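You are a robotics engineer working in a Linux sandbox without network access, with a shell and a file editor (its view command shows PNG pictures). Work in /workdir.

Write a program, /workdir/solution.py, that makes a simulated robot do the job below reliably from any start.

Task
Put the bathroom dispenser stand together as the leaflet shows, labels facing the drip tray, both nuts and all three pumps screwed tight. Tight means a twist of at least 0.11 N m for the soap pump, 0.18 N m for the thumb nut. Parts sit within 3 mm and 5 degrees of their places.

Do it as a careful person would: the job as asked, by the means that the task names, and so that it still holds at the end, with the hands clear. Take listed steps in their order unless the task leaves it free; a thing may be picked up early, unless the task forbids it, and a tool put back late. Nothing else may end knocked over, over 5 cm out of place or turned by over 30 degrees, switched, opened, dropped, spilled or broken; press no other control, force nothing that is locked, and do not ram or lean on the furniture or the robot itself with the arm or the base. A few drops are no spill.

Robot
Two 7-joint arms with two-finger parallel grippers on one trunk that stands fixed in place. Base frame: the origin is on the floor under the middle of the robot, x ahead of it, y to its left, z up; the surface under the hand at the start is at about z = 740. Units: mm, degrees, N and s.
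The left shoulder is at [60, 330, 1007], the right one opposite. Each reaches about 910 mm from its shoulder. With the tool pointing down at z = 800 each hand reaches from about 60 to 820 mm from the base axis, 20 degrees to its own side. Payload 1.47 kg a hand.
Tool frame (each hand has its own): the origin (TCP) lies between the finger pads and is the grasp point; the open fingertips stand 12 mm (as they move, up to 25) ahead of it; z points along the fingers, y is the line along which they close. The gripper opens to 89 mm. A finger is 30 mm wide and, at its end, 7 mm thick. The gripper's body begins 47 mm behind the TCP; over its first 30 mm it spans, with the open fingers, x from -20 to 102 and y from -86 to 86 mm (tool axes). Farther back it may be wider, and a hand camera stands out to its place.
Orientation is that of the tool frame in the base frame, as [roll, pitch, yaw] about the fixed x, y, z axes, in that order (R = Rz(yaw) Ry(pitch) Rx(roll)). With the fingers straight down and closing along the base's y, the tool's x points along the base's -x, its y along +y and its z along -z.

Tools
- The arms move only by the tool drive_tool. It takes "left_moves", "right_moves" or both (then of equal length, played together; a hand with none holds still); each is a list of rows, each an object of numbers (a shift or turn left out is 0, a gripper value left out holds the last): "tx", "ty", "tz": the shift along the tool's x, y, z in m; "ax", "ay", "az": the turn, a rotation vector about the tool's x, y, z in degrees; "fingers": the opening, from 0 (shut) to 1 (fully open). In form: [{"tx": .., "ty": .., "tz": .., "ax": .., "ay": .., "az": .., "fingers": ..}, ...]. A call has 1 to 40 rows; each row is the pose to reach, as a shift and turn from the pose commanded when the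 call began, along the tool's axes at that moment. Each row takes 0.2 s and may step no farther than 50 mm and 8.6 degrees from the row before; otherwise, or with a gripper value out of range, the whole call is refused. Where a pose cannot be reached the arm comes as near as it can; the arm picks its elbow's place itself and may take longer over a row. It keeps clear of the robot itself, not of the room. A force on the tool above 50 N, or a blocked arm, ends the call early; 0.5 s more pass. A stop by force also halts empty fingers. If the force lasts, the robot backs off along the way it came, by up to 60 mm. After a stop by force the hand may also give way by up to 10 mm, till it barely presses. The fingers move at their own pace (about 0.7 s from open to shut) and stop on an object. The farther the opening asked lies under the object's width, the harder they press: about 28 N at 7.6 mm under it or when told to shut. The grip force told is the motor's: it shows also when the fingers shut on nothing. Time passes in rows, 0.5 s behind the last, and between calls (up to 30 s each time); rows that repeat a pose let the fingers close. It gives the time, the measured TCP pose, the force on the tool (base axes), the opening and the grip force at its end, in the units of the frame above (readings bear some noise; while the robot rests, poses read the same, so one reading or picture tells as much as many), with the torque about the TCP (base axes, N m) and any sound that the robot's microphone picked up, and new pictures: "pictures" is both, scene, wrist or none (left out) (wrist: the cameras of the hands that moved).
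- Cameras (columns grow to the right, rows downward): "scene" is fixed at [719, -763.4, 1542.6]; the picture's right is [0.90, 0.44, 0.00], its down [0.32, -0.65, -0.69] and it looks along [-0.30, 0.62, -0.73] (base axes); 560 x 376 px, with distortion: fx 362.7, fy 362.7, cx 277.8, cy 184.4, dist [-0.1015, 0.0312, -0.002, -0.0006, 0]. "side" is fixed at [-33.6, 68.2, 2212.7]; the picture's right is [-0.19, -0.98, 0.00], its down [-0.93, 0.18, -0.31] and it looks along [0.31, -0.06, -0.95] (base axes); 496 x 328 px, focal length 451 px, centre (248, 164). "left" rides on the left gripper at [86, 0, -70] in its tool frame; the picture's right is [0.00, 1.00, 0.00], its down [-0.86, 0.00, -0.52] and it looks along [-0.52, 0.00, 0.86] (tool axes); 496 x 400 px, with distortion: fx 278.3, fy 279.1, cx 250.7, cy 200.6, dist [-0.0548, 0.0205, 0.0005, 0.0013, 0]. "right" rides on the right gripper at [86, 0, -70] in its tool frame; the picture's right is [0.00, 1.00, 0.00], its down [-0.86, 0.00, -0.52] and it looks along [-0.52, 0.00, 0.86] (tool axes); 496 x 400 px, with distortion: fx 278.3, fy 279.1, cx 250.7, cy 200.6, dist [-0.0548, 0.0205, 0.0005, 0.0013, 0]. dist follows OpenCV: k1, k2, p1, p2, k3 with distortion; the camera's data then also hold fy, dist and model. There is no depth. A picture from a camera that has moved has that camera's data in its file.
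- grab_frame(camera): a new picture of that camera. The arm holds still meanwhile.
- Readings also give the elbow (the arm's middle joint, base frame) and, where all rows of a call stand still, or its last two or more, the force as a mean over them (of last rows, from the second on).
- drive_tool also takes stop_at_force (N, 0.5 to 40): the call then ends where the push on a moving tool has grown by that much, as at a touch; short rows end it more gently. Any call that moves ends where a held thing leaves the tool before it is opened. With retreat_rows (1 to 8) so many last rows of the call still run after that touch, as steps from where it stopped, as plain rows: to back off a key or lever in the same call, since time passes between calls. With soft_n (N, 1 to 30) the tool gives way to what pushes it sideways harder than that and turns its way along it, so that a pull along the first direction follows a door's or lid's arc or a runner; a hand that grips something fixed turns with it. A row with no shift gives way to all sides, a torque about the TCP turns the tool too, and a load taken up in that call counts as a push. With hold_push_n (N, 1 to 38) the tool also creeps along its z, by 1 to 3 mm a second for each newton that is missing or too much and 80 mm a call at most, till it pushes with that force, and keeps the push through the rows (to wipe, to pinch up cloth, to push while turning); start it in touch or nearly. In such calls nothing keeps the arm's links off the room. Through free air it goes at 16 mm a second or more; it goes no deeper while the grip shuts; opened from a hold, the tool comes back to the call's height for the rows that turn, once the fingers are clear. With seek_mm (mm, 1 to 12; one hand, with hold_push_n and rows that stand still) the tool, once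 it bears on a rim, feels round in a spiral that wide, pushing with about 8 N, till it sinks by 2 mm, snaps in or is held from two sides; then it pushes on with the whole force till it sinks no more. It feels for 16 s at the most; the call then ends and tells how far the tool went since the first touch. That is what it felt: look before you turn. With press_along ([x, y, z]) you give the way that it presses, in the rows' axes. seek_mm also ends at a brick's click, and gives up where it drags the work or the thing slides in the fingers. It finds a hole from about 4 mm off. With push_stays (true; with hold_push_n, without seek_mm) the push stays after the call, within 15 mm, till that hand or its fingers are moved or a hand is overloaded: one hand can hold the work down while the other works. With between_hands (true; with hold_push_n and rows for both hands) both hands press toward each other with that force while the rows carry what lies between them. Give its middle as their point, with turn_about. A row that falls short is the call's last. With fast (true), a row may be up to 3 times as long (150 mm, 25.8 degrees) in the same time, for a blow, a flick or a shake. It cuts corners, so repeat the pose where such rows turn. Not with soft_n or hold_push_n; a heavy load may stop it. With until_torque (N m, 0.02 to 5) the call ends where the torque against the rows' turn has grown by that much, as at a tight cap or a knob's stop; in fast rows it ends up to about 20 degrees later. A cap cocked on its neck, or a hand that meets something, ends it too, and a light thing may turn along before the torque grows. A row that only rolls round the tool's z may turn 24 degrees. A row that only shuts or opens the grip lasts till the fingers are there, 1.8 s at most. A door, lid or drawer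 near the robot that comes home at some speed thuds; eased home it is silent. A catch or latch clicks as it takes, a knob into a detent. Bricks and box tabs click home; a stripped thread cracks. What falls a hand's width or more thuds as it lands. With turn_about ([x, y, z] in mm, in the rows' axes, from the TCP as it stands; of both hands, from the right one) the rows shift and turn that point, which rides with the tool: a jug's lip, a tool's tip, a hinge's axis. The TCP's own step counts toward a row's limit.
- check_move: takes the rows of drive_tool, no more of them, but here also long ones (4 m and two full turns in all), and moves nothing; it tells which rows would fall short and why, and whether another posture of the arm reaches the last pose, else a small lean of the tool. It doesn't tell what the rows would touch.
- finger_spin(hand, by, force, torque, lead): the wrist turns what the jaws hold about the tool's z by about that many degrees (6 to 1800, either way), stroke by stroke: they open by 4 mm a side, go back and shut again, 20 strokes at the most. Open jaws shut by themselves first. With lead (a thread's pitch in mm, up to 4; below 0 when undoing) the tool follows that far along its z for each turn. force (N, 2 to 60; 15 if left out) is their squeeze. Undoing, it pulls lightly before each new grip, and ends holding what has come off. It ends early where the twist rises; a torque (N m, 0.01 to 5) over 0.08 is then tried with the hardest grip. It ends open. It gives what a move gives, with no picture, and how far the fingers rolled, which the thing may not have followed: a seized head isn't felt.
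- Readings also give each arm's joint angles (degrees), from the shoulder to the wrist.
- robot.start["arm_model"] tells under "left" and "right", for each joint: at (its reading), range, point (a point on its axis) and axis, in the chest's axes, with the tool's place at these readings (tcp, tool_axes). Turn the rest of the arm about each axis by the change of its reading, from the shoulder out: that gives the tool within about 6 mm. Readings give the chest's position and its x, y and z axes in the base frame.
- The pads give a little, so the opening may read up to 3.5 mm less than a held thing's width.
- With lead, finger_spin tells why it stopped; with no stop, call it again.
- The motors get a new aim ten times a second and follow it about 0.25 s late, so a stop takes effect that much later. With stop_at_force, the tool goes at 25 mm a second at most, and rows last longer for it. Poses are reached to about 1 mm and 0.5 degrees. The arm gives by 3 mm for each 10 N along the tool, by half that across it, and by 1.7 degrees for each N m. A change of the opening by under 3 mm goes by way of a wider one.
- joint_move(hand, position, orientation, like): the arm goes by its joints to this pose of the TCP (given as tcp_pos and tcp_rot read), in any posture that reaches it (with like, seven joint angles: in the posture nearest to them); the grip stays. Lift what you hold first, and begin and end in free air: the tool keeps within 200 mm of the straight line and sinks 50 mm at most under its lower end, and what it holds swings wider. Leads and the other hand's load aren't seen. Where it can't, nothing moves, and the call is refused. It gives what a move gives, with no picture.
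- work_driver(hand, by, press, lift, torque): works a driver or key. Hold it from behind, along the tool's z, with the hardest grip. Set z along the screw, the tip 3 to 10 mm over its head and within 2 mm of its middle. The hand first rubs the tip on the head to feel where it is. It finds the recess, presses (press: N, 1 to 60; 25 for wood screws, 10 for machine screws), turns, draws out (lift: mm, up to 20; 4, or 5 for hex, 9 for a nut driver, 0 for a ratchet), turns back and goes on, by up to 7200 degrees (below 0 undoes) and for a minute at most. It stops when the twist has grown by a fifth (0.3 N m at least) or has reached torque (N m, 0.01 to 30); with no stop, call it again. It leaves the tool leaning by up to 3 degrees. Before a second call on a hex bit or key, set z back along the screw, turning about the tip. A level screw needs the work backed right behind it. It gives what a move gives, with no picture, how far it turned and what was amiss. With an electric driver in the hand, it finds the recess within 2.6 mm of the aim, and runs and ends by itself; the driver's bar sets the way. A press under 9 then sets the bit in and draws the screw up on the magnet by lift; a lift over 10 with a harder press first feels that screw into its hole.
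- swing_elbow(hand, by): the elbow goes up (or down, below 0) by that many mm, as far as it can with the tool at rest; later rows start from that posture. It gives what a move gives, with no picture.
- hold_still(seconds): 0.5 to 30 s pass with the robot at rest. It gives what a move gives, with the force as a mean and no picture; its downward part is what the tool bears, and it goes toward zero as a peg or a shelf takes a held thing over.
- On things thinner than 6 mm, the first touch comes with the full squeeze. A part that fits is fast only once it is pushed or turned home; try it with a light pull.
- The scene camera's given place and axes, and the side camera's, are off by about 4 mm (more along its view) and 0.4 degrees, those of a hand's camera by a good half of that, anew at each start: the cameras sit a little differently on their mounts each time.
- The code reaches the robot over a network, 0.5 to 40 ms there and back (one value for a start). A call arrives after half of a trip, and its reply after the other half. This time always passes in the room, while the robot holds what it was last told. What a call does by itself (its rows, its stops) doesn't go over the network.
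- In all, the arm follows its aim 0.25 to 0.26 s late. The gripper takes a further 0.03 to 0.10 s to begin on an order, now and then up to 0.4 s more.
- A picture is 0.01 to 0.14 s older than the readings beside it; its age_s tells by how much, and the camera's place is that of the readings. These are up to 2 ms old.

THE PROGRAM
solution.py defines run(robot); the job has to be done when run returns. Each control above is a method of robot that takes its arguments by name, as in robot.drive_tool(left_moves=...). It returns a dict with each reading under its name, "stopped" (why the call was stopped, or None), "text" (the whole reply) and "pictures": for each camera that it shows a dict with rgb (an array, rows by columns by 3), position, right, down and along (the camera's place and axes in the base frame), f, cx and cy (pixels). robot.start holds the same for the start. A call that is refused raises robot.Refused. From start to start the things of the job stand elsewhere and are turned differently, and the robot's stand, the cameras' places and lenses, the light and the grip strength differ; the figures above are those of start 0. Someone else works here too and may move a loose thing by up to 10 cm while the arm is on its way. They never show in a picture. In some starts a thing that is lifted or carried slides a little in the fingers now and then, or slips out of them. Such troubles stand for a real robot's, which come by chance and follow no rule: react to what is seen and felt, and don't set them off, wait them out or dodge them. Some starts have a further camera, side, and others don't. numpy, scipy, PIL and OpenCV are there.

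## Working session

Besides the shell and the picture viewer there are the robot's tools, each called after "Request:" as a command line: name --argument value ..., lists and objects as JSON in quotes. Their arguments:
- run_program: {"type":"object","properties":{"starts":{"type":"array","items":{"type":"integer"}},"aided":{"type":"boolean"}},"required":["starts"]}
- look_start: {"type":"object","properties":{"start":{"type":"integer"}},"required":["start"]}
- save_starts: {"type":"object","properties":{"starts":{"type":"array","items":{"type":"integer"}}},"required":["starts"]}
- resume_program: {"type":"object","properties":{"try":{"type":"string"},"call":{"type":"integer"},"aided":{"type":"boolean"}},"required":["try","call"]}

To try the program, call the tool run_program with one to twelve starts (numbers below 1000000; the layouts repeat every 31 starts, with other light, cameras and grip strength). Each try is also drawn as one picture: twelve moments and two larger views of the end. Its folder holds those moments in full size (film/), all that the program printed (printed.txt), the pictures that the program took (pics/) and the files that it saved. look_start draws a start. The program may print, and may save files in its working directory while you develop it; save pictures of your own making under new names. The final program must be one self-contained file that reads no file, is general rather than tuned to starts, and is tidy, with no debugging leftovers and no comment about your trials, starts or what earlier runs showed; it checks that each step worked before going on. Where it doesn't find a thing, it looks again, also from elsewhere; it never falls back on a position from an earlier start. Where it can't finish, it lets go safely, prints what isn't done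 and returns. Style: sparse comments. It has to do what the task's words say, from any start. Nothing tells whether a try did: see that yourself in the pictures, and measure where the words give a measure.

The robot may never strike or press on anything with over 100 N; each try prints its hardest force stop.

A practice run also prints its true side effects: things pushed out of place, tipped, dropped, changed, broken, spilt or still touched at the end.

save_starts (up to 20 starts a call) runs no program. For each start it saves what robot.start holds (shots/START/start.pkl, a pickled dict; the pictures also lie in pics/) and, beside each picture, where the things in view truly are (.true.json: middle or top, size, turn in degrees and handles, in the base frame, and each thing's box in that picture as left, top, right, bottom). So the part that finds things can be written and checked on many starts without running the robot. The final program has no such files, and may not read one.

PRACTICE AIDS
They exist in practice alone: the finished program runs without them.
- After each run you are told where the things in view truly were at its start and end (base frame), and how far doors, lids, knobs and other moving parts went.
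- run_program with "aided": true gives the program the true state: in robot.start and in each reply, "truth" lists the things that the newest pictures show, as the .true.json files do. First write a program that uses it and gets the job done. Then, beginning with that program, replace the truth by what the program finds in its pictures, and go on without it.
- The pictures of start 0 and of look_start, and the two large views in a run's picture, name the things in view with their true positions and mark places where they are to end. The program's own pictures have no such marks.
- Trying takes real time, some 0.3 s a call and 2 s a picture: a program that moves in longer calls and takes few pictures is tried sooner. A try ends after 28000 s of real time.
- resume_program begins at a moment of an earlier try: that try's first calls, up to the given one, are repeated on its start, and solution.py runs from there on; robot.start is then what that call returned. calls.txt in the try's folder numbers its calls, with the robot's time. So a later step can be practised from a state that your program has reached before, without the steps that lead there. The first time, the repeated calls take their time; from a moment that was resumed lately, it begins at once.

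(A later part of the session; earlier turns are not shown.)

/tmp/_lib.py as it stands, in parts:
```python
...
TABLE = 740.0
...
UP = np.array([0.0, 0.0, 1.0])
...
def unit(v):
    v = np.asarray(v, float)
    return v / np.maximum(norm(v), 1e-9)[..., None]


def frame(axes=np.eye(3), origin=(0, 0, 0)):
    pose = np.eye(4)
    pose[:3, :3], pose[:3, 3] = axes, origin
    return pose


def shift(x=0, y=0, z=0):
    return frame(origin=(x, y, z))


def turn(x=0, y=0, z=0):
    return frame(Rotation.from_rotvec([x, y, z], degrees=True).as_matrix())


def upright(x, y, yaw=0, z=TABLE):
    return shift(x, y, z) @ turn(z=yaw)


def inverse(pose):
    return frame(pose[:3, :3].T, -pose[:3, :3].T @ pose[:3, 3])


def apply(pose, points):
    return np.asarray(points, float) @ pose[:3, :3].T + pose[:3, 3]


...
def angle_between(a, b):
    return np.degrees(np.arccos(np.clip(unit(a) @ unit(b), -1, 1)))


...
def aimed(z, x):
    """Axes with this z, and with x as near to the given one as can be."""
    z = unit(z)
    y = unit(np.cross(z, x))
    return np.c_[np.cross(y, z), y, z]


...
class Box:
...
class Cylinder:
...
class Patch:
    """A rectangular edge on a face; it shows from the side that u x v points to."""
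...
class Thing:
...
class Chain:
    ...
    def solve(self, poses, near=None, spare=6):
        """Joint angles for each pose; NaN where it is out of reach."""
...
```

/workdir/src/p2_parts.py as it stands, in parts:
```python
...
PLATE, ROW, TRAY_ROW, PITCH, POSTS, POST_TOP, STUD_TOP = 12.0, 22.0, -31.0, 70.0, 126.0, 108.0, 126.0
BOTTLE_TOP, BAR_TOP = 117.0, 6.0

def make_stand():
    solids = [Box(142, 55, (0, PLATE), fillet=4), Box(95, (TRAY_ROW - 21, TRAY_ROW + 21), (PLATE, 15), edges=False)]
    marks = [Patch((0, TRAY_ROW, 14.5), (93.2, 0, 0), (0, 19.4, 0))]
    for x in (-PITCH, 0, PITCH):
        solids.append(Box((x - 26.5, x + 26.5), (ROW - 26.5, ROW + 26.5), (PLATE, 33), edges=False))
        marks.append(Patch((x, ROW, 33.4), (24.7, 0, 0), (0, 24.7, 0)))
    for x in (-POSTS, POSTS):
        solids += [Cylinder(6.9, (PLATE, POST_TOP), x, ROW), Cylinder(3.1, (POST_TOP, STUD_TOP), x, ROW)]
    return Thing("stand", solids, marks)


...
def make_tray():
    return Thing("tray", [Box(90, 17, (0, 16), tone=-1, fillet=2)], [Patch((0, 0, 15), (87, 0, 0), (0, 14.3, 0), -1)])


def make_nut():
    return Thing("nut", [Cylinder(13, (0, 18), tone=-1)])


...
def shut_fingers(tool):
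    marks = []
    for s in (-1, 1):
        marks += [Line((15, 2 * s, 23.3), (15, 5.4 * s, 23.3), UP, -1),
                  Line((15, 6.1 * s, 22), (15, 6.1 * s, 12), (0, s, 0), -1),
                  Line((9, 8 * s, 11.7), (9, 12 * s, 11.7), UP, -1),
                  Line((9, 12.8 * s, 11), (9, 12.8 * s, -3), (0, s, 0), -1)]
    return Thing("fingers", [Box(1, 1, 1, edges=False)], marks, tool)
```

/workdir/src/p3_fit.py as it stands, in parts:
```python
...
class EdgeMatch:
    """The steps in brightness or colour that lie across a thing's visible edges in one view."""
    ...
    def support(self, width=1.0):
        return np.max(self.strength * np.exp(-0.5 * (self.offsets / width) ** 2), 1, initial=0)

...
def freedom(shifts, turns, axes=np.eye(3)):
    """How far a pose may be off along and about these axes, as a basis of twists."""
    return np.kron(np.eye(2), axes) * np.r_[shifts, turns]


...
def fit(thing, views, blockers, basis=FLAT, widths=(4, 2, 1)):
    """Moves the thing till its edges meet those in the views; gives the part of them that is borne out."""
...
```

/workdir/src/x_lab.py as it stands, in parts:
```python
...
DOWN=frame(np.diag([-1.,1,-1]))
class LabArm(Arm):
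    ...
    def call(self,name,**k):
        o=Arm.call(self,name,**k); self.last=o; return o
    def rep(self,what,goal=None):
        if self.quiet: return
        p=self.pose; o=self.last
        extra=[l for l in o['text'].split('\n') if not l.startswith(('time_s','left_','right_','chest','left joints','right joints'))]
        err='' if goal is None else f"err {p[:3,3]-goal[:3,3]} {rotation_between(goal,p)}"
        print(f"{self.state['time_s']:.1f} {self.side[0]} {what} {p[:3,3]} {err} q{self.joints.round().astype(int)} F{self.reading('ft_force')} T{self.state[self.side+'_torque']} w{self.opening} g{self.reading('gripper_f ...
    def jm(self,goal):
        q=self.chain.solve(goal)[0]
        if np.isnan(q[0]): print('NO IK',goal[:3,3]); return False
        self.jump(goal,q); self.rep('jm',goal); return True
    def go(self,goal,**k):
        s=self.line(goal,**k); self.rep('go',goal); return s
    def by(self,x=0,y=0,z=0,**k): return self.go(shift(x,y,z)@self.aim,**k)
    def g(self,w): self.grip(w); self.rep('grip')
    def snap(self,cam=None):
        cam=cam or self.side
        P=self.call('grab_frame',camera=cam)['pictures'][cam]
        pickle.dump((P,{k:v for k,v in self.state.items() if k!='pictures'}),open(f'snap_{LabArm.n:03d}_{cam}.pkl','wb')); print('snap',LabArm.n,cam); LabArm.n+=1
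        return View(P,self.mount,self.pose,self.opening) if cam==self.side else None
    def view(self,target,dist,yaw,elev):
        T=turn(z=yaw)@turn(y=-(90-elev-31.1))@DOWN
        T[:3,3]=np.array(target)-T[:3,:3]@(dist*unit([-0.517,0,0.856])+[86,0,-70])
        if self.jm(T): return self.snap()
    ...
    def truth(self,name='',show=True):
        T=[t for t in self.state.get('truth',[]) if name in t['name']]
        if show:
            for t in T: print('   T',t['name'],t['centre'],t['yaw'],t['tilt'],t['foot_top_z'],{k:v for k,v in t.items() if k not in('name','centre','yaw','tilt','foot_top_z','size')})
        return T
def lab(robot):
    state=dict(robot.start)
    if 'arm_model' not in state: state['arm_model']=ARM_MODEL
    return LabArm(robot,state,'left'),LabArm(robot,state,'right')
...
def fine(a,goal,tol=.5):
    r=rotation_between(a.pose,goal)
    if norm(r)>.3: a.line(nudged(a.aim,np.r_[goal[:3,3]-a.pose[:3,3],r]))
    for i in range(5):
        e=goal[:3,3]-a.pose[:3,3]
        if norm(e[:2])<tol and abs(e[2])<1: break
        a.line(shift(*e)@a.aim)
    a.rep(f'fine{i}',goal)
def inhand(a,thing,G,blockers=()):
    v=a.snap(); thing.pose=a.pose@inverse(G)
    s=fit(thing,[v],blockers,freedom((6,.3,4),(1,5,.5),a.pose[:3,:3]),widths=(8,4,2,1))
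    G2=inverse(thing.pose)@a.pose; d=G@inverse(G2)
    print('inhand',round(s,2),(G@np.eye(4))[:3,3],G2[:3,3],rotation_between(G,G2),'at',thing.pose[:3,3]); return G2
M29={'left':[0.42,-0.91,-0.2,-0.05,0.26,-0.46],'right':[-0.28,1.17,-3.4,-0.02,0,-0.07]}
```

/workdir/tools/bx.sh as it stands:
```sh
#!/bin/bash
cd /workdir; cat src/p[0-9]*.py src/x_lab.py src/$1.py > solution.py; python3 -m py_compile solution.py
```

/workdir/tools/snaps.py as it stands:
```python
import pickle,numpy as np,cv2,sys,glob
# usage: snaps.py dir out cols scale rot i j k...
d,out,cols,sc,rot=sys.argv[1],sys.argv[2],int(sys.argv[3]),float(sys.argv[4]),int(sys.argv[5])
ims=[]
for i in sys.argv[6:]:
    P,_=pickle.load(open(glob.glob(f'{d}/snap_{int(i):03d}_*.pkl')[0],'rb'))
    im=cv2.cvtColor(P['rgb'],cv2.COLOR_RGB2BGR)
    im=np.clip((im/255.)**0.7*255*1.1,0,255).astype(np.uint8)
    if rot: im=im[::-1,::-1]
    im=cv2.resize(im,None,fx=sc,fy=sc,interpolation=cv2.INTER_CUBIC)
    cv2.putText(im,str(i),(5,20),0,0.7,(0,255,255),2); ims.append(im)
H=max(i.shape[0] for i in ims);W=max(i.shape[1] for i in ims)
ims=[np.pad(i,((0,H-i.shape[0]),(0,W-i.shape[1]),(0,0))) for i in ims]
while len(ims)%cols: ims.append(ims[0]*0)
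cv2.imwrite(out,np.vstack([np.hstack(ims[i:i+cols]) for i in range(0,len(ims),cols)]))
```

View /workdir/view/a.png

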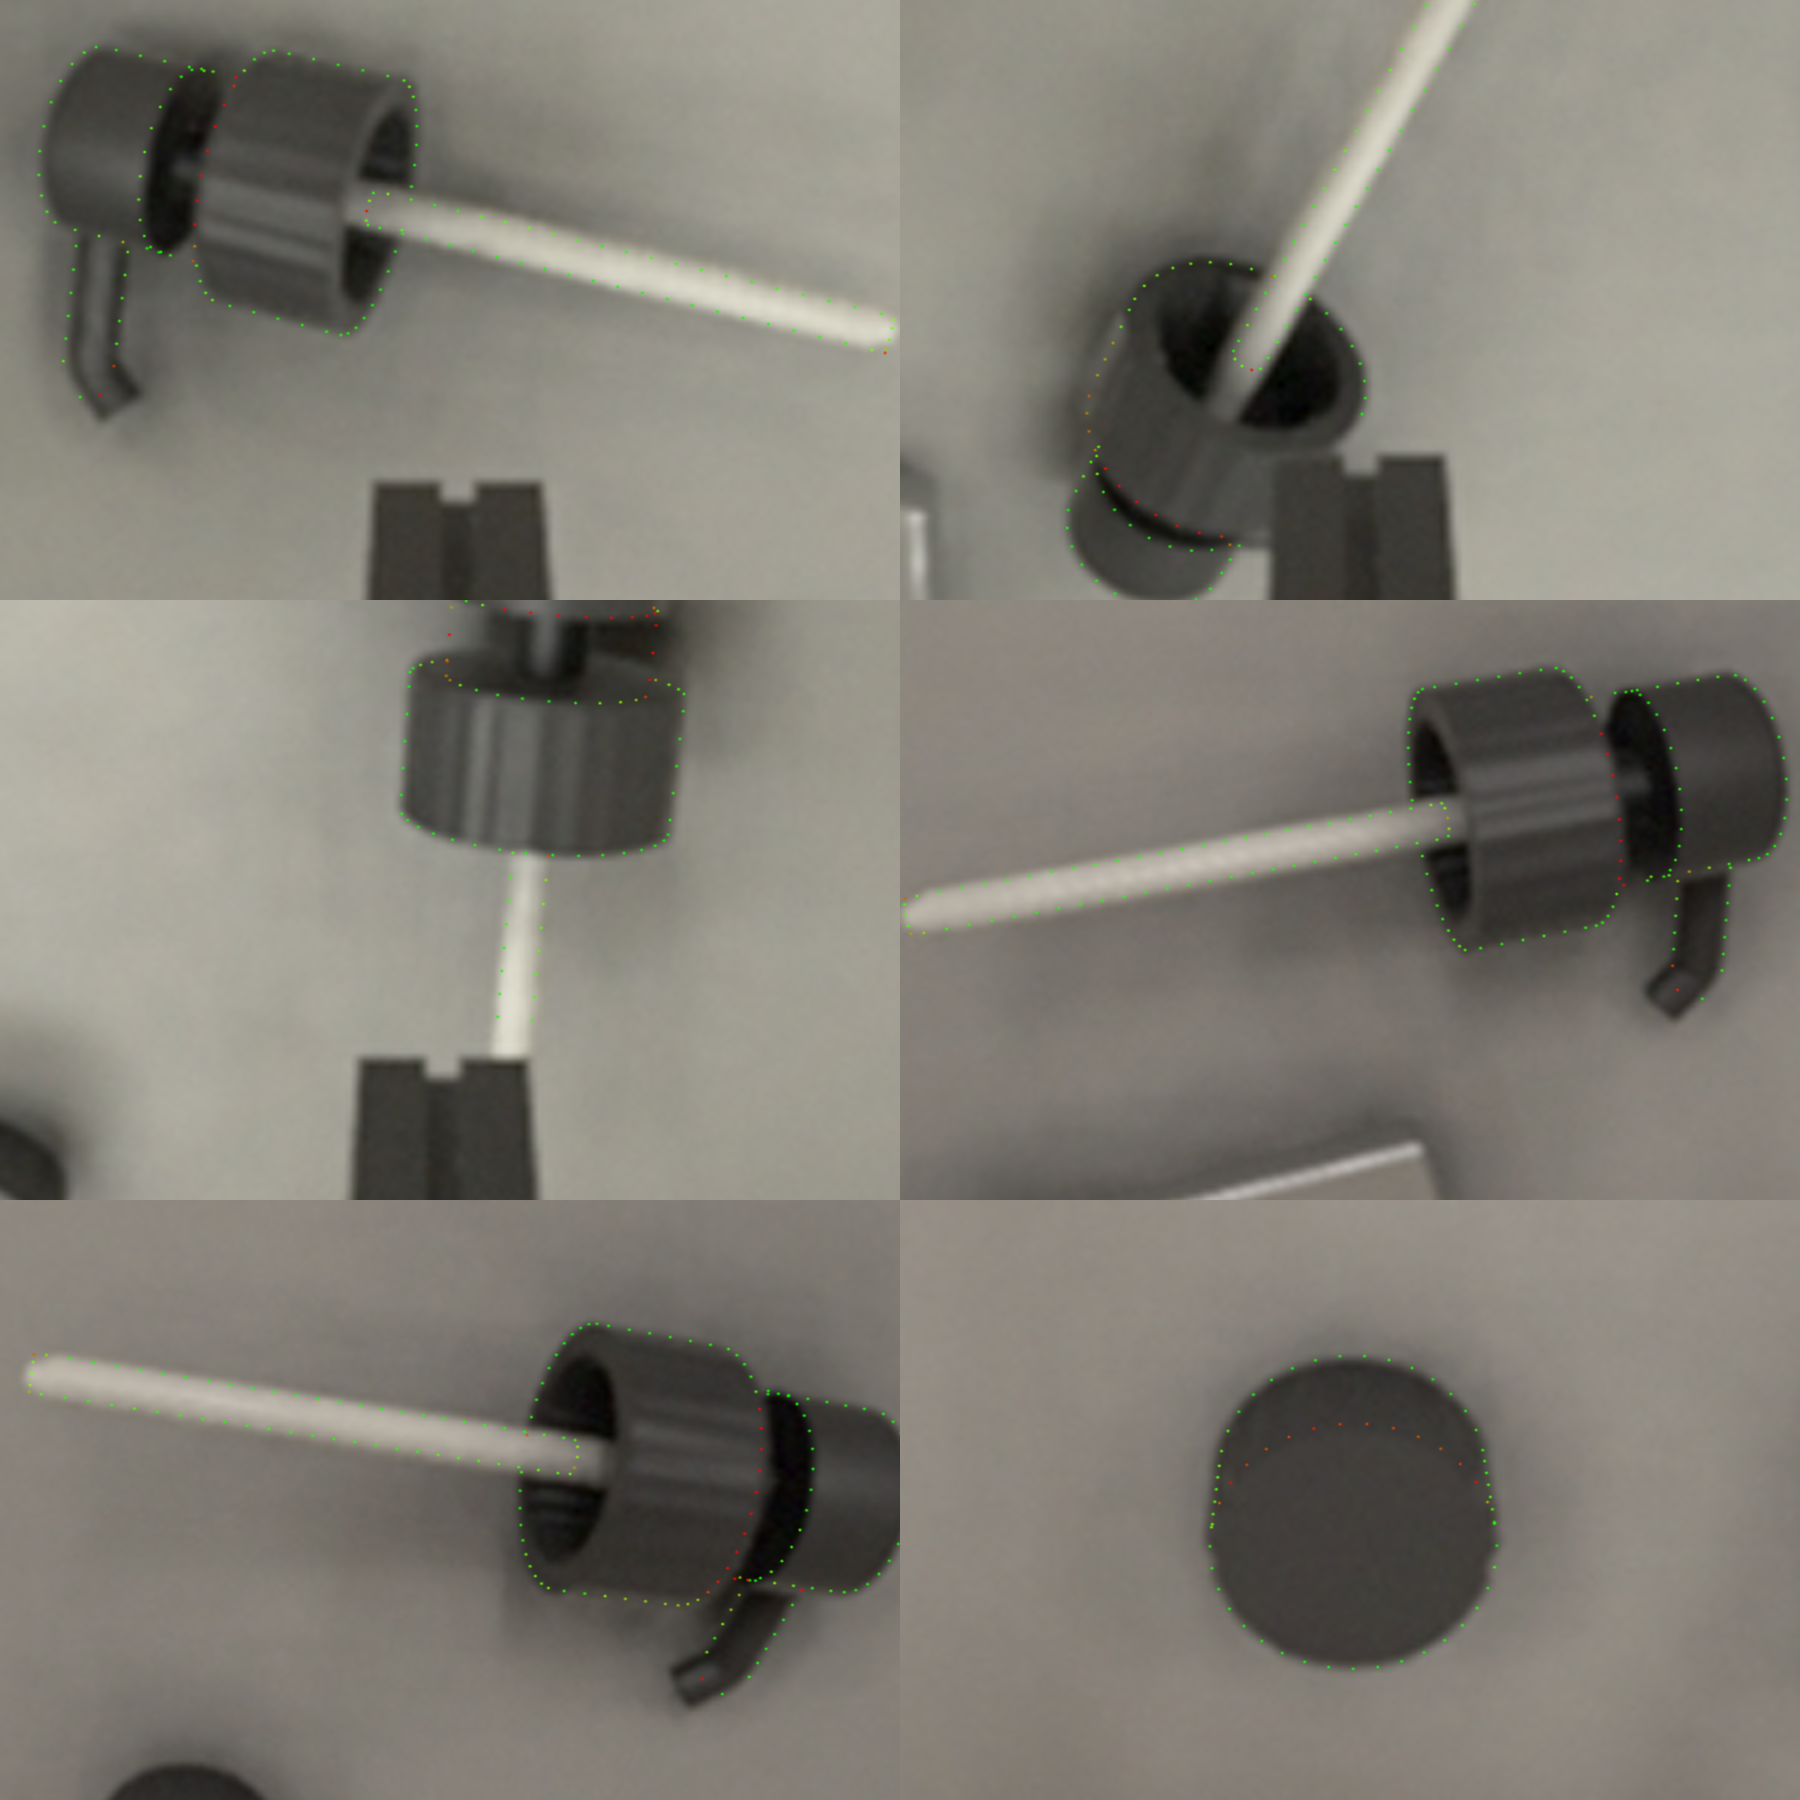

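```bash
cd /workdir; python3 - <<'E'
s=open('src/p2_parts.py').read()
s=s.replace('''    return Thing("tray", [Box(90, 17, (0, 16), tone=-1, fillet=2)], [Patch((0, 0, 15), (87, 0, 0), (0, 14.3, 0), -1)])''','''    return Thing("tray", [Box(90, 17, (0, 16), tone=-1, fillet=5)], [Patch((0, 0, 16), (88, 0, 0), (0, 14.5, 0), -1)])''')
s=s.replace('''    return Thing("nut", [Cylinder(13, (0, 18), tone=-1)])
''','''    return Thing("nut", [Cylinder(13, (3.7, 17.4)), Cylinder(7, (0, 3.7), edges=False)])


def make_pump():
    return Thing("pump", [Cylinder(15.7, COLLAR, tone=-1), Cylinder(11.4, (87, 100.2), tone=-1),
                          Cylinder(4, (COLLAR[1], 87), edges=False), Cylinder(2.2, (0.6, COLLAR[0]), tone=1),
                          Box(3.1, (-34, -9), (93.2, 99.4), tone=-1, fillet=2.9)])
''')
s=s.replace("BOTTLE_TOP, BAR_TOP = 117.0, 6.0","BOTTLE_TOP, BAR_TOP, COLLAR = 117.0, 6.0, (62.2, 78.0)")
s=s.replace("(15, 2 * s, 23.3), (15, 5.4 * s, 23.3)","(15, 2 * s, 22.8), (15, 5.4 * s, 22.8)").replace("(9, 8 * s, 11.7), (9, 12 * s, 11.7)","(8.6, 8 * s, 11.8), (8.6, 12 * s, 11.8)").replace("(9, 12.8 * s, 11), (9, 12.8 * s, -3)","(8.6, 12.8 * s, 11), (8.6, 12.8 * s, -3)")
s=s.replace("(0, TRAY_ROW, 14.5)","(0, TRAY_ROW, 14)").replace("(x, ROW, 33.4)","(x, ROW, 33.2)").replace("fillet=4)","fillet=4.5)")
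open('src/p2_parts.py','w').write(s)
s=open('src/x_lab.py').read()
s=s[:s.index('M29=')]+"M29={'left':[1.61,-2,.28,-.24,.02,-.48],'right':[-.24,1.13,-3.71,-.07,.03,-.04]}\n"
s=s.replace("widths=(8,4,2,1)","widths=(4,2,1)")
s=s.replace("""        print(f"{self.state['time_s']:.1f}""","""        st=(o['stopped'] or '')[:70]; extra=[e for e in extra if e and e!=o['stopped']]
        print(f"{self.state['time_s']:.1f}""").replace("{o['stopped']}\",*extra","{st}\",*extra")
open('src/x_lab.py','w').write(s)
E
tail -9 runs/011_start29/calls.txt | tr '\n' ';'
cat > src/e7.py <<'E'
def run(robot):
    L,R=lab(robot)
    L.mount[:]=M29['left']; R.mount[:]=M29['right']
    S=upright(479.5,-103.7,-84.8)
    G=shift(0,0,24.8+3)@turn(z=180)@DOWN
    Q=S@shift(POSTS,ROW,STUD_TOP)@turn(z=90)@G
    G=inhand(R,make_nut(),G); Q=shift(*(S@shift(POSTS,ROW,STUD_TOP)@turn(z=90)@G)[:3,3])@frame(Q[:3,:3])
    R.go(shift(z=4)@Q); fine(R,shift(z=3)@Q); R.snap(); R.truth('nut')
    R.by(z=-6,step=2,stop_at_force=4); R.truth('nut'); R.by(z=-10,step=2,stop_at_force=4); R.snap(); R.truth('nut')
    for i in range(4):
        o=R.call('finger_spin',hand='right',by=360 if i<2 else 1800,force=15,torque=0.25,lead=1.0); R.aim=R.pose; R.rep('spin'); R.snap(); R.truth('nut')
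E
tools/bx.sh e7
```

```text
172 224.6 s drive_tool;173 227.3 s joint_move;174 227.3 s grab_frame;175 228.5 s drive_tool;176 229.2 s drive_tool;177 229.2 s grab_frame;178 230.6 s drive_tool;179 231.9 s drive_tool;180 231.9 s grab_frame;
```

Request:
resume_program --try "runs/011_start29" --call 173 --aided true

```text
start 29: the program ran to its end; ended at 405 s after 15 calls; force stops 0; side effects: none; picture: runs/012_start29/film.png
truly, at the start (base frame, mm): dispenser stand middle [480.0, -104.0, 803.0], turned -85.0 degrees; shampoo bottle middle [395.0, 117.0, 798.0], turned -71.0 degrees; conditioner bottle middle [476.0, 238.0, 798.0], turned -136.0 degrees; body wash bottle middle [369.0, -166.0, 798.0], turned -7.0 degrees; lock bar middle [595.0, 262.0, 757.0], turned -86.0 degrees; drip tray middle [404.0, -509.0, 748.0], turned -75.0 degrees; soap pump middle [621.0, -19.0, 752.0], turned -8.0 degrees; soap pump middle [385.0, -297.0, 758.0], turned 133.0 degrees; soap pump middle [785.0, -349.0, 758.0], turned -75.0 degrees; thumb nut middle [590.0, -85.0, 749.0], turned 93.0 degrees; thumb nut middle [309.0, -340.0, 749.0], turned 140.0 degrees
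truly, at the end (base frame, mm): dispenser stand middle [479.0, -104.0, 803.0], turned -85.0 degrees; shampoo bottle middle [496.0, -32.0, 810.0], turned -85.0 degrees; conditioner bottle middle [501.0, -101.0, 810.0], turned -85.0 degrees; body wash bottle middle [508.0, -171.0, 810.0], turned -85.0 degrees; lock bar middle [501.0, -101.0, 851.0], turned -85.0 degrees; drip tray middle [449.0, -107.0, 760.0], turned -85.0 degrees; soap pump middle [621.0, -19.0, 752.0], turned -8.0 degrees; soap pump middle [385.0, -297.0, 758.0], turned 133.0 degrees; soap pump middle [785.0, -349.0, 758.0], turned -75.0 degrees; thumb nut middle [590.0, -85.0, 749.0], turned 93.0 degrees; thumb nut middle [513.0, -227.0, 863.0], turned -107.0 degrees; pump holder middle [648.0, -445.0, 779.0], turned -69.0 degrees
82 [ 0.   0.  27.8] [ 1.5  0.  28.1] [-0.   1.7  0. ] at [ 513.  -226.6  906.1]
229.9 r go [ 515.3 -227.6  898.3] err [ 1.  -0.6  0.2] [-0.  -0.   0.1] q[ 10   4   2 124   0  52   8] F[0.  0.  0.7] T[-0.02, 0.0, 0.0] w26.5 g27.8 
230.6 r fine1 [ 514.2 -227.   896.5] err [-0.1  0.  -0.6] [-0.   0.1  0.1] q[ 10   4   3 124   0  52   8] F[ 0.8  0.5 -1.1] T[0.01, -0.04, 0.02] w26.5 g27.4 
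snap 1 right
   T thumb nut [590.0, -85.0, 749.0] 93.0 0 [740.0, 758.0] {}
   T thumb nut [514.0, -227.0, 878.0] 55.0 0 [869.0, 887.0] {}
232.2 r go [ 513.7 -226.9  892.1] err [ 0.3 -0.5  1.2] [-0.   0.1  0.1] q[ 10   4   3 125   0  51   8] F[-0.5 -0.2  0.5] T[-0.05, 0.02, 0.03] w26.5 g27.7 stopped in row 4 (right hand): the force on the tool changed by as muc
   T thumb nut [590.0, -85.0, 749.0] 93.0 0 [740.0, 758.0] {}
   T thumb nut [514.0, -227.0, 874.0] 55.0 0 [865.0, 883.0] {}
233.4 r go [ 513.7 -227.   892.1] err [ 0.  -0.1 10. ] [0. 0. 0.] q[ 10   4   3 125   0  51   8] F[-0.4 -1.2 -0.3] T[0.0, 0.02, 0.01] w26.5 g27.7 stopped in row 3 (right hand): the force on the tool changed by as muc
snap 2 right
   T thumb nut [590.0, -85.0, 749.0] 93.0 0 [740.0, 758.0] {}
   T thumb nut [514.0, -227.0, 874.0] 55.0 0 [865.0, 883.0] {}
261.1 r spin [ 512.4 -227.3  892. ]  q[  8   4   4 125   0  51   8] F[-0.8  0.9 -1.1] T[0.0, 0.01, 0.0] w40.5 g0.0  fingers rolled: 360.0 strokes: 4
snap 3 right
   T thumb nut [590.0, -85.0, 749.0] 93.0 0 [740.0, 758.0] {}
   T thumb nut [513.0, -227.0, 870.0] 53.0 0 [861.0, 879.0] {}
288.8 r spin [ 512.6 -227.2  890.9]  q[  8   4   5 125   0  50   8] F[ 0.   0.4 -0.1] T[-0.02, -0.02, 0.03] w40.5 g0.0  fingers rolled: 360.0 strokes: 4
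snap 4 right
   T thumb nut [590.0, -85.0, 749.0] 93.0 0 [740.0, 758.0] {}
   T thumb nut [513.0, -227.0, 869.0] 51.0 0 [860.0, 878.0] {}
351.9 r spin [ 513.  -226.8  886.6]  q[ 12   4   0 126   0  49 148] F[-0.3 -0.3  0.4] T[0.01, 0.0, -0.01] w40.5 g0.1  fingers rolled: 1040.0 strokes: 7
snap 5 right
   T thumb nut [590.0, -85.0, 749.0] 93.0 0 [740.0, 758.0] {}
   T thumb nut [513.0, -227.0, 865.0] 90.0 0 [856.0, 874.0] {}
404.8 r spin [ 512.6 -227.3  885.7]  q[  6   4   7 126   0  49 -16] F[ 0.3 -0.7 -0.3] T[0.0, 0.02, 0.0] w39.6 g0.1 the twist at the wrist rose to the torque asked for fingers rolled: 544.0 strokes: 6 stopped: the twist at the wrist rose to the torque asked for
snap 6 right
   T thumb nut [590.0, -85.0, 749.0] 93.0 0 [740.0, 758.0] {}
   T thumb nut [513.0, -227.0, 863.0] -107.0 0 [854.0, 872.0] {}
```

```bash
cd /workdir; cat > tools/last.sh <<'E'
#!/bin/bash
ls -d /workdir/runs/* | tail -1
E
chmod +x tools/last.sh; d=$(tools/last.sh); grep -v "^snap\|590.0" $d/printed.txt | cut -c1-420 | head -20; python3 tools/snaps.py $d view/a.png 4 1 1 0 1 2 3 4 5 6
```

```text
inhand 0.82 [ 0.   0.  27.8] [ 1.5  0.  28.1] [-0.   1.7  0. ] at [ 513.  -226.6  906.1]
229.9 r go [ 515.3 -227.6  898.3] err [ 1.  -0.6  0.2] [-0.  -0.   0.1] q[ 10   4   2 124   0  52   8] F[0.  0.  0.7] T[-0.02, 0.0, 0.0] w26.5 g27.8 
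230.6 r fine1 [ 514.2 -227.   896.5] err [-0.1  0.  -0.6] [-0.   0.1  0.1] q[ 10   4   3 124   0  52   8] F[ 0.8  0.5 -1.1] T[0.01, -0.04, 0.02] w26.5 g27.4 
   T thumb nut [514.0, -227.0, 878.0] 55.0 0 [869.0, 887.0] {}
232.2 r go [ 513.7 -226.9  892.1] err [ 0.3 -0.5  1.2] [-0.   0.1  0.1] q[ 10   4   3 125   0  51   8] F[-0.5 -0.2  0.5] T[-0.05, 0.02, 0.03] w26.5 g27.7 stopped in row 4 (right hand): the force on the tool changed by as muc
   T thumb nut [514.0, -227.0, 874.0] 55.0 0 [865.0, 883.0] {}
233.4 r go [ 513.7 -227.   892.1] err [ 0.  -0.1 10. ] [0. 0. 0.] q[ 10   4   3 125   0  51   8] F[-0.4 -1.2 -0.3] T[0.0, 0.02, 0.01] w26.5 g27.7 stopped in row 3 (right hand): the force on the tool changed by as muc
   T thumb nut [514.0, -227.0, 874.0] 55.0 0 [865.0, 883.0] {}
261.1 r spin [ 512.4 -227.3  892. ]  q[  8   4   4 125   0  51   8] F[-0.8  0.9 -1.1] T[0.0, 0.01, 0.0] w40.5 g0.0  fingers rolled: 360.0 strokes: 4
   T thumb nut [513.0, -227.0, 870.0] 53.0 0 [861.0, 879.0] {}
288.8 r spin [ 512.6 -227.2  890.9]  q[  8   4   5 125   0  50   8] F[ 0.   0.4 -0.1] T[-0.02, -0.02, 0.03] w40.5 g0.0  fingers rolled: 360.0 strokes: 4
   T thumb nut [513.0, -227.0, 869.0] 51.0 0 [860.0, 878.0] {}
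351.9 r spin [ 513.  -226.8  886.6]  q[ 12   4   0 126   0  49 148] F[-0.3 -0.3  0.4] T[0.01, 0.0, -0.01] w40.5 g0.1  fingers rolled: 1040.0 strokes: 7
   T thumb nut [513.0, -227.0, 865.0] 90.0 0 [856.0, 874.0] {}
404.8 r spin [ 512.6 -227.3  885.7]  q[  6   4   7 126   0  49 -16] F[ 0.3 -0.7 -0.3] T[0.0, 0.02, 0.0] w39.6 g0.1 the twist at the wrist rose to the torque asked for fingers rolled: 544.0 strokes: 6 stopped: the twist at the wrist rose to the torque asked for
   T thumb nut [513.0, -227.0, 863.0] -107.0 0 [854.0, 872.0] {}
```

```bash
cd /workdir; cat >> src/x_lab.py <<'E'
def findpump(c,views):
    t=make_pump(); best=[]
    for yaw in range(0,360,10):
        for roll in(90,-90):
            t.pose=shift(*c)@turn(z=yaw)@turn(x=100)@turn(z=roll)@shift(0,10,-50)
            best.append((np.mean(np.concatenate([EdgeMatch(t,v,[],8).support(5) for v in views[:2]])),yaw,roll,t.pose))
    best.sort(key=lambda b:-b[0]); out=[]
    for b in best[:8]:
        t.pose=b[3]; out.append((fit(t,views,[],freedom((10,10,5),(10,10,10)),(8,4,2,1)),t.pose))
    s,p=max(out,key=lambda o:o[0]); print('pump',s,p[:3,3],angle_between(p[:3,2],UP)); return p
def pumpgrasp(P,t,cam):
    c=apply(P,[0,0,70]); h=unit(P[:3,2]*[1,1,0]); t=np.radians(t)
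    z=-np.cos(t)*UP-np.sin(t)*h
    need=TABLE+2.5+24.5*np.cos(t)+15*abs(np.sin(t))
    return frame(aimed(z,h*cam),c-z*(need-c[2])/np.cos(t))
E
cat > src/e8.py <<'E'
def run(robot):
    L,R=lab(robot)
    L.mount[:]=M29['left']; R.mount[:]=M29['right']
    S=upright(479.3,-103.7,-84.8)
    R.by(z=100)
    V=[R.view([385,-297,755],250,y,75) for y in (130,230)]
    P=findpump([385,-297,758],V)
    for t,cam in ((45,-1),(30,-1),(25,1)):
        T=pumpgrasp(P,t,cam); G=inverse(P)@T
        print(t,cam,R.chain.solve(T),L.chain.solve(T))
        for az in range(0,360,30):
            Q=S@shift(70,ROW,129-62.2)@turn(z=az)@G
            print('   ',az,Q[:3,2],R.chain.solve(np.array([Q,shift(z=80)@Q])).round().tolist())
    T=pumpgrasp(P,45,-1); G=inverse(P)@T
    R.g(52); R.jm(shift(z=120)@T@shift(z=-50)); R.go(T@shift(z=-50)); R.snap(); R.go(T@shift(z=-4)); fine(R,T); R.g(0); R.snap(); R.by(z=200); R.snap()
    G=inhand(R,make_pump(),G); R.truth('pump')
    print(repr(G.round(5).tolist()))
E
tools/bx.sh e8; tail -1 runs/012_start29/calls.txt
```

```text
188 404.8 s grab_frame
```

Request:
resume_program --try "runs/012_start29" --call 188 --aided true

```text
start 29: the program ran to its end; ended at 421 s after 20 calls; force stops 2, the hardest at 66 N; side effects: pump1 is still touched; picture: runs/013_start29/film.png
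truly, at the start (base frame, mm): dispenser stand middle [480.0, -104.0, 803.0], turned -85.0 degrees; shampoo bottle middle [395.0, 117.0, 798.0], turned -71.0 degrees; conditioner bottle middle [476.0, 238.0, 798.0], turned -136.0 degrees; body wash bottle middle [369.0, -166.0, 798.0], turned -7.0 degrees; lock bar middle [595.0, 262.0, 757.0], turned -86.0 degrees; drip tray middle [404.0, -509.0, 748.0], turned -75.0 degrees; soap pump middle [621.0, -19.0, 752.0], turned -8.0 degrees; soap pump middle [385.0, -297.0, 758.0], turned 133.0 degrees; soap pump middle [785.0, -349.0, 758.0], turned -75.0 degrees; thumb nut middle [590.0, -85.0, 749.0], turned 93.0 degrees; thumb nut middle [309.0, -340.0, 749.0], turned 140.0 degrees
truly, at the end (base frame, mm): dispenser stand middle [479.0, -104.0, 803.0], turned -85.0 degrees; shampoo bottle middle [496.0, -32.0, 810.0], turned -85.0 degrees; conditioner bottle middle [501.0, -101.0, 810.0], turned -85.0 degrees; body wash bottle middle [508.0, -171.0, 810.0], turned -85.0 degrees; lock bar middle [501.0, -101.0, 851.0], turned -85.0 degrees; drip tray middle [449.0, -107.0, 760.0], turned -85.0 degrees; soap pump middle [621.0, -19.0, 752.0], turned -8.0 degrees; soap pump middle [391.0, -298.0, 957.0], turned 132.0 degrees; soap pump middle [785.0, -349.0, 758.0], turned -75.0 degrees; thumb nut middle [590.0, -85.0, 749.0], turned 93.0 degrees; thumb nut middle [513.0, -227.0, 863.0], turned -102.0 degrees; pump holder middle [648.0, -445.0, 779.0], turned -69.0 degrees
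0, 68.0, -48.0, 126.0, 138.0]]
    180 [ 0.4 -0.9 -0.2] [[49.0, 36.0, 0.0, 105.0, -60.0, 97.0, 146.0], [50.0, 27.0, 0.0, 106.0, -61.0, 102.0, 139.0]]
    210 [ 0.8 -0.6 -0.2] [[50.0, 19.0, 0.0, 134.0, -85.0, 79.0, 152.0], [51.0, 6.0, 0.0, 136.0, -83.0, 80.0, 141.0]]
    240 [ 1.  -0.2 -0.2] [[48.0, 37.0, 0.0, 148.0, 56.0, -81.0, 5.0], [50.0, 19.0, -0.0, 152.0, 61.0, -73.0, -8.0]]
    270 [ 0.9  0.4 -0.2] [[nan, nan, nan, nan, nan, nan, nan], [17.0, 13.0, 0.0, 166.0, -4.0, -77.0, 0.0]]
    300 [ 0.6  0.8 -0.2] [[-11.0, 38.0, -0.0, 146.0, -61.0, -79.0, -3.0], [-12.0, 21.0, 0.0, 148.0, -66.0, -73.0, 10.0]]
    330 [ 0.2  1.  -0.2] [[-12.0, 20.0, -0.0, 131.0, 82.0, 80.0, -151.0], [-12.0, 8.0, -0.0, 133.0, 80.0, 82.0, -141.0]]
406.3 r grip [ 386.  -296.   905.7]  q[  1 -32  -1 160  18  42 -62] F[-0.6 -0.1  0. ] T[0.02, 0.03, 0.0] w51.6 g0.0 
411.1 r jm [ 412.  -230.6  925.4] err [ 0.2  0.2 -0.4] [-0.   0.   0.2] q[ 33   9   1 118 -28  90 148] F[ 0.  -0.5  0.3] T[0.0, -0.02, -0.01] w51.6 g0.1 
412.6 r go [ 414.1 -229.6  816.9] err [ 2.3  1.2 11.1] [ 1.2 -4.7 -0.4] q[ 33  18   0 125 -31  72 159] F[-7.5 -3.5 29.5] T[0.69, -2.6, -0.21] w53.0 g4.6 
snap 2 right
413.7 r go [ 414.7 -232.7  809.5] err [11.1 29.6 36.2] [ 2.5 -8.8  0.7] q[ 34  16   0 129 -34  67 163] F[-1.3 -0.5 -0.3] T[0.0, -0.04, 0.06] w54.8 g0.0 stopped in row 2 (right hand): the force on the tool passed its limit  stops so far: 1, the hardest at 66 N
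417.8 r fine4 [ 403.  -265.5  770.1] err [ 0.1 -0.5 -0.3] [ 2.5 -8.2  1.8] q[ 32  18  -3 135 -38  59 165] F[-0.7 -1.3  3.9] T[0.0, 0.14, 0.03] w58.7 g0.4  stops so far: 2, the hardest at 66 N
419.4 r grip [ 403.9 -263.5  771.1]  q[ 32  18  -2 135 -38  59 164] F[-0.1  0.2  2.5] T[0.0, 0.06, 0.04] w31.8 g27.7  stops so far: 2, the hardest at 66 N
snap 3 right
421.4 r go [ 407.1 -265.2  970.3] err [ 2.8 -0.9  0.6] [-0.   1.1  0. ] q[ 32  -5   0 126 -32  87 148] F[-0.2  0.2  0.2] T[0.03, 0.01, 0.01] w31.8 g27.5  stops so far: 2, the hardest at 66 N
snap 4 right
snap 5 right
inhand 0.58 [17.6  5.  81.6] [17.3  5.  82.2] [-0.8  5.1 -0.5] at [ 387.1 -347.   971.2]
   T soap pump [621.0, -19.0, 752.0] -8.0 90 [728.0, 777.0] {}
   T soap pump [391.0, -298.0, 957.0] 132.0 103 [922.0, 992.0] {}
   T soap pump [785.0, -349.0, 758.0] -75.0 102 [726.0, 791.0] {}
   T pump holder [648.0, -445.0, 779.0] -69.0 0 [740.0, 818.0] {}
[[0.43957, 0.26633, -0.85782, 17.32655], [0.13077, -0.96383, -0.23223, 4.9851], [-0.88864, -0.01009, -0.4585, 82.24327], [0.0, 0.0, 0.0, 1.0]]
```

```bash
cd /workdir; d=$(tools/last.sh); grep -v "^snap\|590.0" $d/printed.txt | cut -c1-220 | head -44; python3 tools/snaps.py $d view/a.png 4 1 1 0 2 3 4
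```

```text
399.0 r go [ 510.8 -224.7  986.4] err [-1.7  3.3  2.1] [0. 0. 0.] q[ 10  -3   2 118   1  64  99] F[0.1 0.  0.5] T[-0.02, 0.01, 0.0] w40.4 g0.0 
400.5 r jm [ 386.  -297.8  905.2] err [-0.   0.4 -0.1] [0.  0.1 0.3] q[ 11 -29   2 157 -18  46  75] F[ 0.5 -1.1  0.6] T[-0.04, 0.02, -0.02] w40.4 g0.0 
404.0 r jm [ 386.  -296.   905.7] err [-0.  -0.2  0.4] [-0.2 -0.1 -0.1] q[  1 -32  -1 160  18  42 -62] F[ 0.1 -0.6  0. ] T[-0.03, 0.02, 0.02] w40.4 g0.0 
pump 0.7145235289568 [ 381.7 -346.   770.4] 102.6096779182526
45 -1 [[ 29.1  23.    0.  128.  -33.5  67.6 157.7]] [[  53.8   46.2   -0.    92.3   76.2   34.4 -114.4]]
    0 [-0.3  0.8 -0.5] [[-5.0, 25.0, 0.0, 108.0, 50.0, 84.0, 41.0], [-6.0, 18.0, 0.0, 105.0, 49.0, 91.0, 48.0]]
    30 [-0.7  0.5 -0.5] [[0.0, 43.0, 0.0, 78.0, 34.0, 106.0, 34.0], [-0.0, 38.0, 0.0, 74.0, 35.0, 114.0, 40.0]]
    60 [-0.8  0.1 -0.5] [[9.0, 64.0, 0.0, 40.0, 20.0, 131.0, 23.0], [nan, nan, nan, nan, nan, nan, nan]]
    90 [-0.8 -0.3 -0.5] [[nan, nan, nan, nan, nan, nan, nan], [nan, nan, nan, nan, nan, nan, nan]]
    120 [-0.5 -0.7 -0.5] [[31.0, 61.0, -0.0, 45.0, -21.0, 127.0, -25.0], [nan, nan, nan, nan, nan, nan, nan]]
    150 [-0.1 -0.8 -0.5] [[39.0, 41.0, -0.0, 82.0, -35.0, 104.0, -35.0], [40.0, 36.0, -0.0, 77.0, -37.0, 112.0, -41.0]]
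    180 [ 0.3 -0.8 -0.5] [[44.0, 23.0, -0.0, 111.0, -52.0, 82.0, -41.0], [45.0, 16.0, -0.0, 109.0, -50.0, 89.0, -49.0]]
    210 [ 0.7 -0.5 -0.5] [[43.0, 7.0, -0.0, 136.0, -75.0, 60.0, -44.0], [44.0, -3.0, -0.0, 134.0, -68.0, 64.0, -56.0]]
    240 [ 0.8 -0.1 -0.5] [[49.0, 16.0, 0.0, 150.0, 67.0, -51.0, 165.0], [51.0, 3.0, 0.0, 144.0, 85.0, -47.0, 140.0]]
    270 [ 0.8  0.3 -0.5] [[nan, nan, nan, nan, nan, nan, nan], [nan, nan, nan, nan, nan, nan, nan]]
    300 [ 0.5  0.7 -0.5] [[-12.0, 18.0, -0.0, 147.0, -73.0, -52.0, -163.0], [-13.0, 5.0, -0.0, 141.0, -89.0, -49.0, -139.0]]
    330 [ 0.1  0.8 -0.5] [[-4.0, 8.0, 0.0, 134.0, 72.0, 62.0, 44.0], [-5.0, -1.0, 0.0, 132.0, 66.0, 67.0, 55.0]]
30 -1 [[ 22.3  12.8   0.  138.5 -30.5  52.  150.8]] [[ 56.5  46.9  -0.   88.3  44.8  31.9 -84.1]]
    0 [-0.3  0.9 -0.3] [[-9.0, 35.0, 0.0, 103.0, 56.0, 96.0, 36.0], [-9.0, 26.0, 0.0, 103.0, 57.0, 101.0, 43.0]]
    30 [-0.7  0.6 -0.3] [[-2.0, 56.0, 0.0, 66.0, 41.0, 120.0, 36.0], [-3.0, 49.0, 0.0, 65.0, 44.0, 126.0, 42.0]]
    60 [-0.9  0.1 -0.3] [[nan, nan, nan, nan, nan, nan, nan], [nan, nan, nan, nan, nan, nan, nan]]
    90 [-0.9 -0.3 -0.3] [[nan, nan, nan, nan, nan, nan, nan], [nan, nan, nan, nan, nan, nan, nan]]
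    120 [-0.6 -0.7 -0.3] [[nan, nan, nan, nan, nan, nan, nan], [nan, nan, nan, nan, nan, nan, nan]]
    150 [-0.1 -0.9 -0.3] [[42.0, 53.0, -0.0, 71.0, -42.0, 117.0, -36.0], [43.0, 46.0, -0.0, 70.0, -45.0, 123.0, -42.0]]
    180 [ 0.3 -0.9 -0.3] [[48.0, 33.0, -0.0, 107.0, -58.0, 93.0, -35.0], [49.0, 24.0, -0.0, 106.0, -59.0, 98.0, -43.0]]
    210 [ 0.7 -0.6 -0.3] [[49.0, 15.0, -0.0, 135.0, -83.0, 74.0, -31.0], [49.0, 3.0, -0.0, 136.0, -80.0, 76.0, -43.0]]
    240 [ 0.9 -0.1 -0.3] [[38.0, 0.0, -0.0, 154.0, -124.0, 57.0, -22.0], [51.0, 14.0, 0.0, 152.0, 64.0, -66.0, 167.0]]
    270 [ 0.9  0.3 -0.3] [[nan, nan, nan, nan, nan, nan, nan], [nan, nan, nan, nan, nan, nan, nan]]
    300 [ 0.6  0.7 -0.3] [[-1.0, 2.0, 0.0, 153.0, 118.0, 58.0, 23.0], [-13.0, 16.0, -0.0, 148.0, -70.0, -66.0, -164.0]]
    330 [ 0.1  0.9 -0.3] [[-10.0, 17.0, 0.0, 132.0, 80.0, 76.0, 32.0], [-11.0, 6.0, 0.0, 133.0, 77.0, 78.0, 43.0]]
25 1 [[ 19.7   9.9  -0.  141.8 -28.6  46.8 -32.5]] [[ 57.   47.7   0.   85.7  34.   33.9 105.9]]
    0 [-0.4  0.9 -0.2] [[-10.0, 38.0, -0.0, 101.0, 58.0, 99.0, -146.0], [-10.0, 29.0, -0.0, 102.0, 59.0, 104.0, -139.0]]
    30 [-0.8  0.6 -0.2] [[-3.0, 60.0, -0.0, 62.0, 44.0, 124.0, -143.0], [-3.0, 53.0, -0.0, 62.0, 47.0, 129.0, -137.0]]
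    60 [-1.   0.2 -0.2] [[nan, nan, nan, nan, nan, nan, nan], [nan, nan, nan, nan, nan, nan, nan]]
    90 [-0.9 -0.4 -0.2] [[nan, nan, nan, nan, nan, nan, nan], [nan, nan, nan, nan, nan, nan, nan]]
    120 [-0.6 -0.8 -0.2] [[nan, nan, nan, nan, nan, nan, nan], [nan, nan, nan, nan, nan, nan, nan]]
    150 [-0.2 -1.  -0.2] [[43.0, 57.0, 0.0, 68.0, -45.0, 121.0, 143.0], [43.0, 50.0, 0.0, 68.0, -48.0, 126.0, 138.0]]
    180 [ 0.4 -0.9 -0.2] [[49.0, 36.0, 0.0, 105.0, -60.0, 97.0, 146.0], [50.0, 27.0, 0.0, 106.0, -61.0, 102.0, 139.0]]
    210 [ 0.8 -0.6 -0.2] [[50.0, 19.0, 0.0, 134.0, -85.0, 79.0, 152.0], [51.0, 6.0, 0.0, 136.0, -83.0, 80.0, 141.0]]
    240 [ 1.  -0.2 -0.2] [[48.0, 37.0, 0.0, 148.0, 56.0, -81.0, 5.0], [50.0, 19.0, -0.0, 152.0, 61.0, -73.0, -8.0]]
    270 [ 0.9  0.4 -0.2] [[nan, nan, nan, nan, nan, nan, nan], [17.0, 13.0, 0.0, 166.0, -4.0, -77.0, 0.0]]
    300 [ 0.6  0.8 -0.2] [[-11.0, 38.0, -0.0, 146.0, -61.0, -79.0, -3.0], [-12.0, 21.0, 0.0, 148.0, -66.0, -73.0, 10.0]]
    330 [ 0.2  1.  -0.2] [[-12.0, 20.0, -0.0, 131.0, 82.0, 80.0, -151.0], [-12.0, 8.0, -0.0, 133.0, 80.0, 82.0, -141.0]]
406.3 r grip [ 386.  -296.   905.7]  q[  1 -32  -1 160  18  42 -62] F[-0.6 -0.1  0. ] T[0.02, 0.03, 0.0] w51.6 g0.0 
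```

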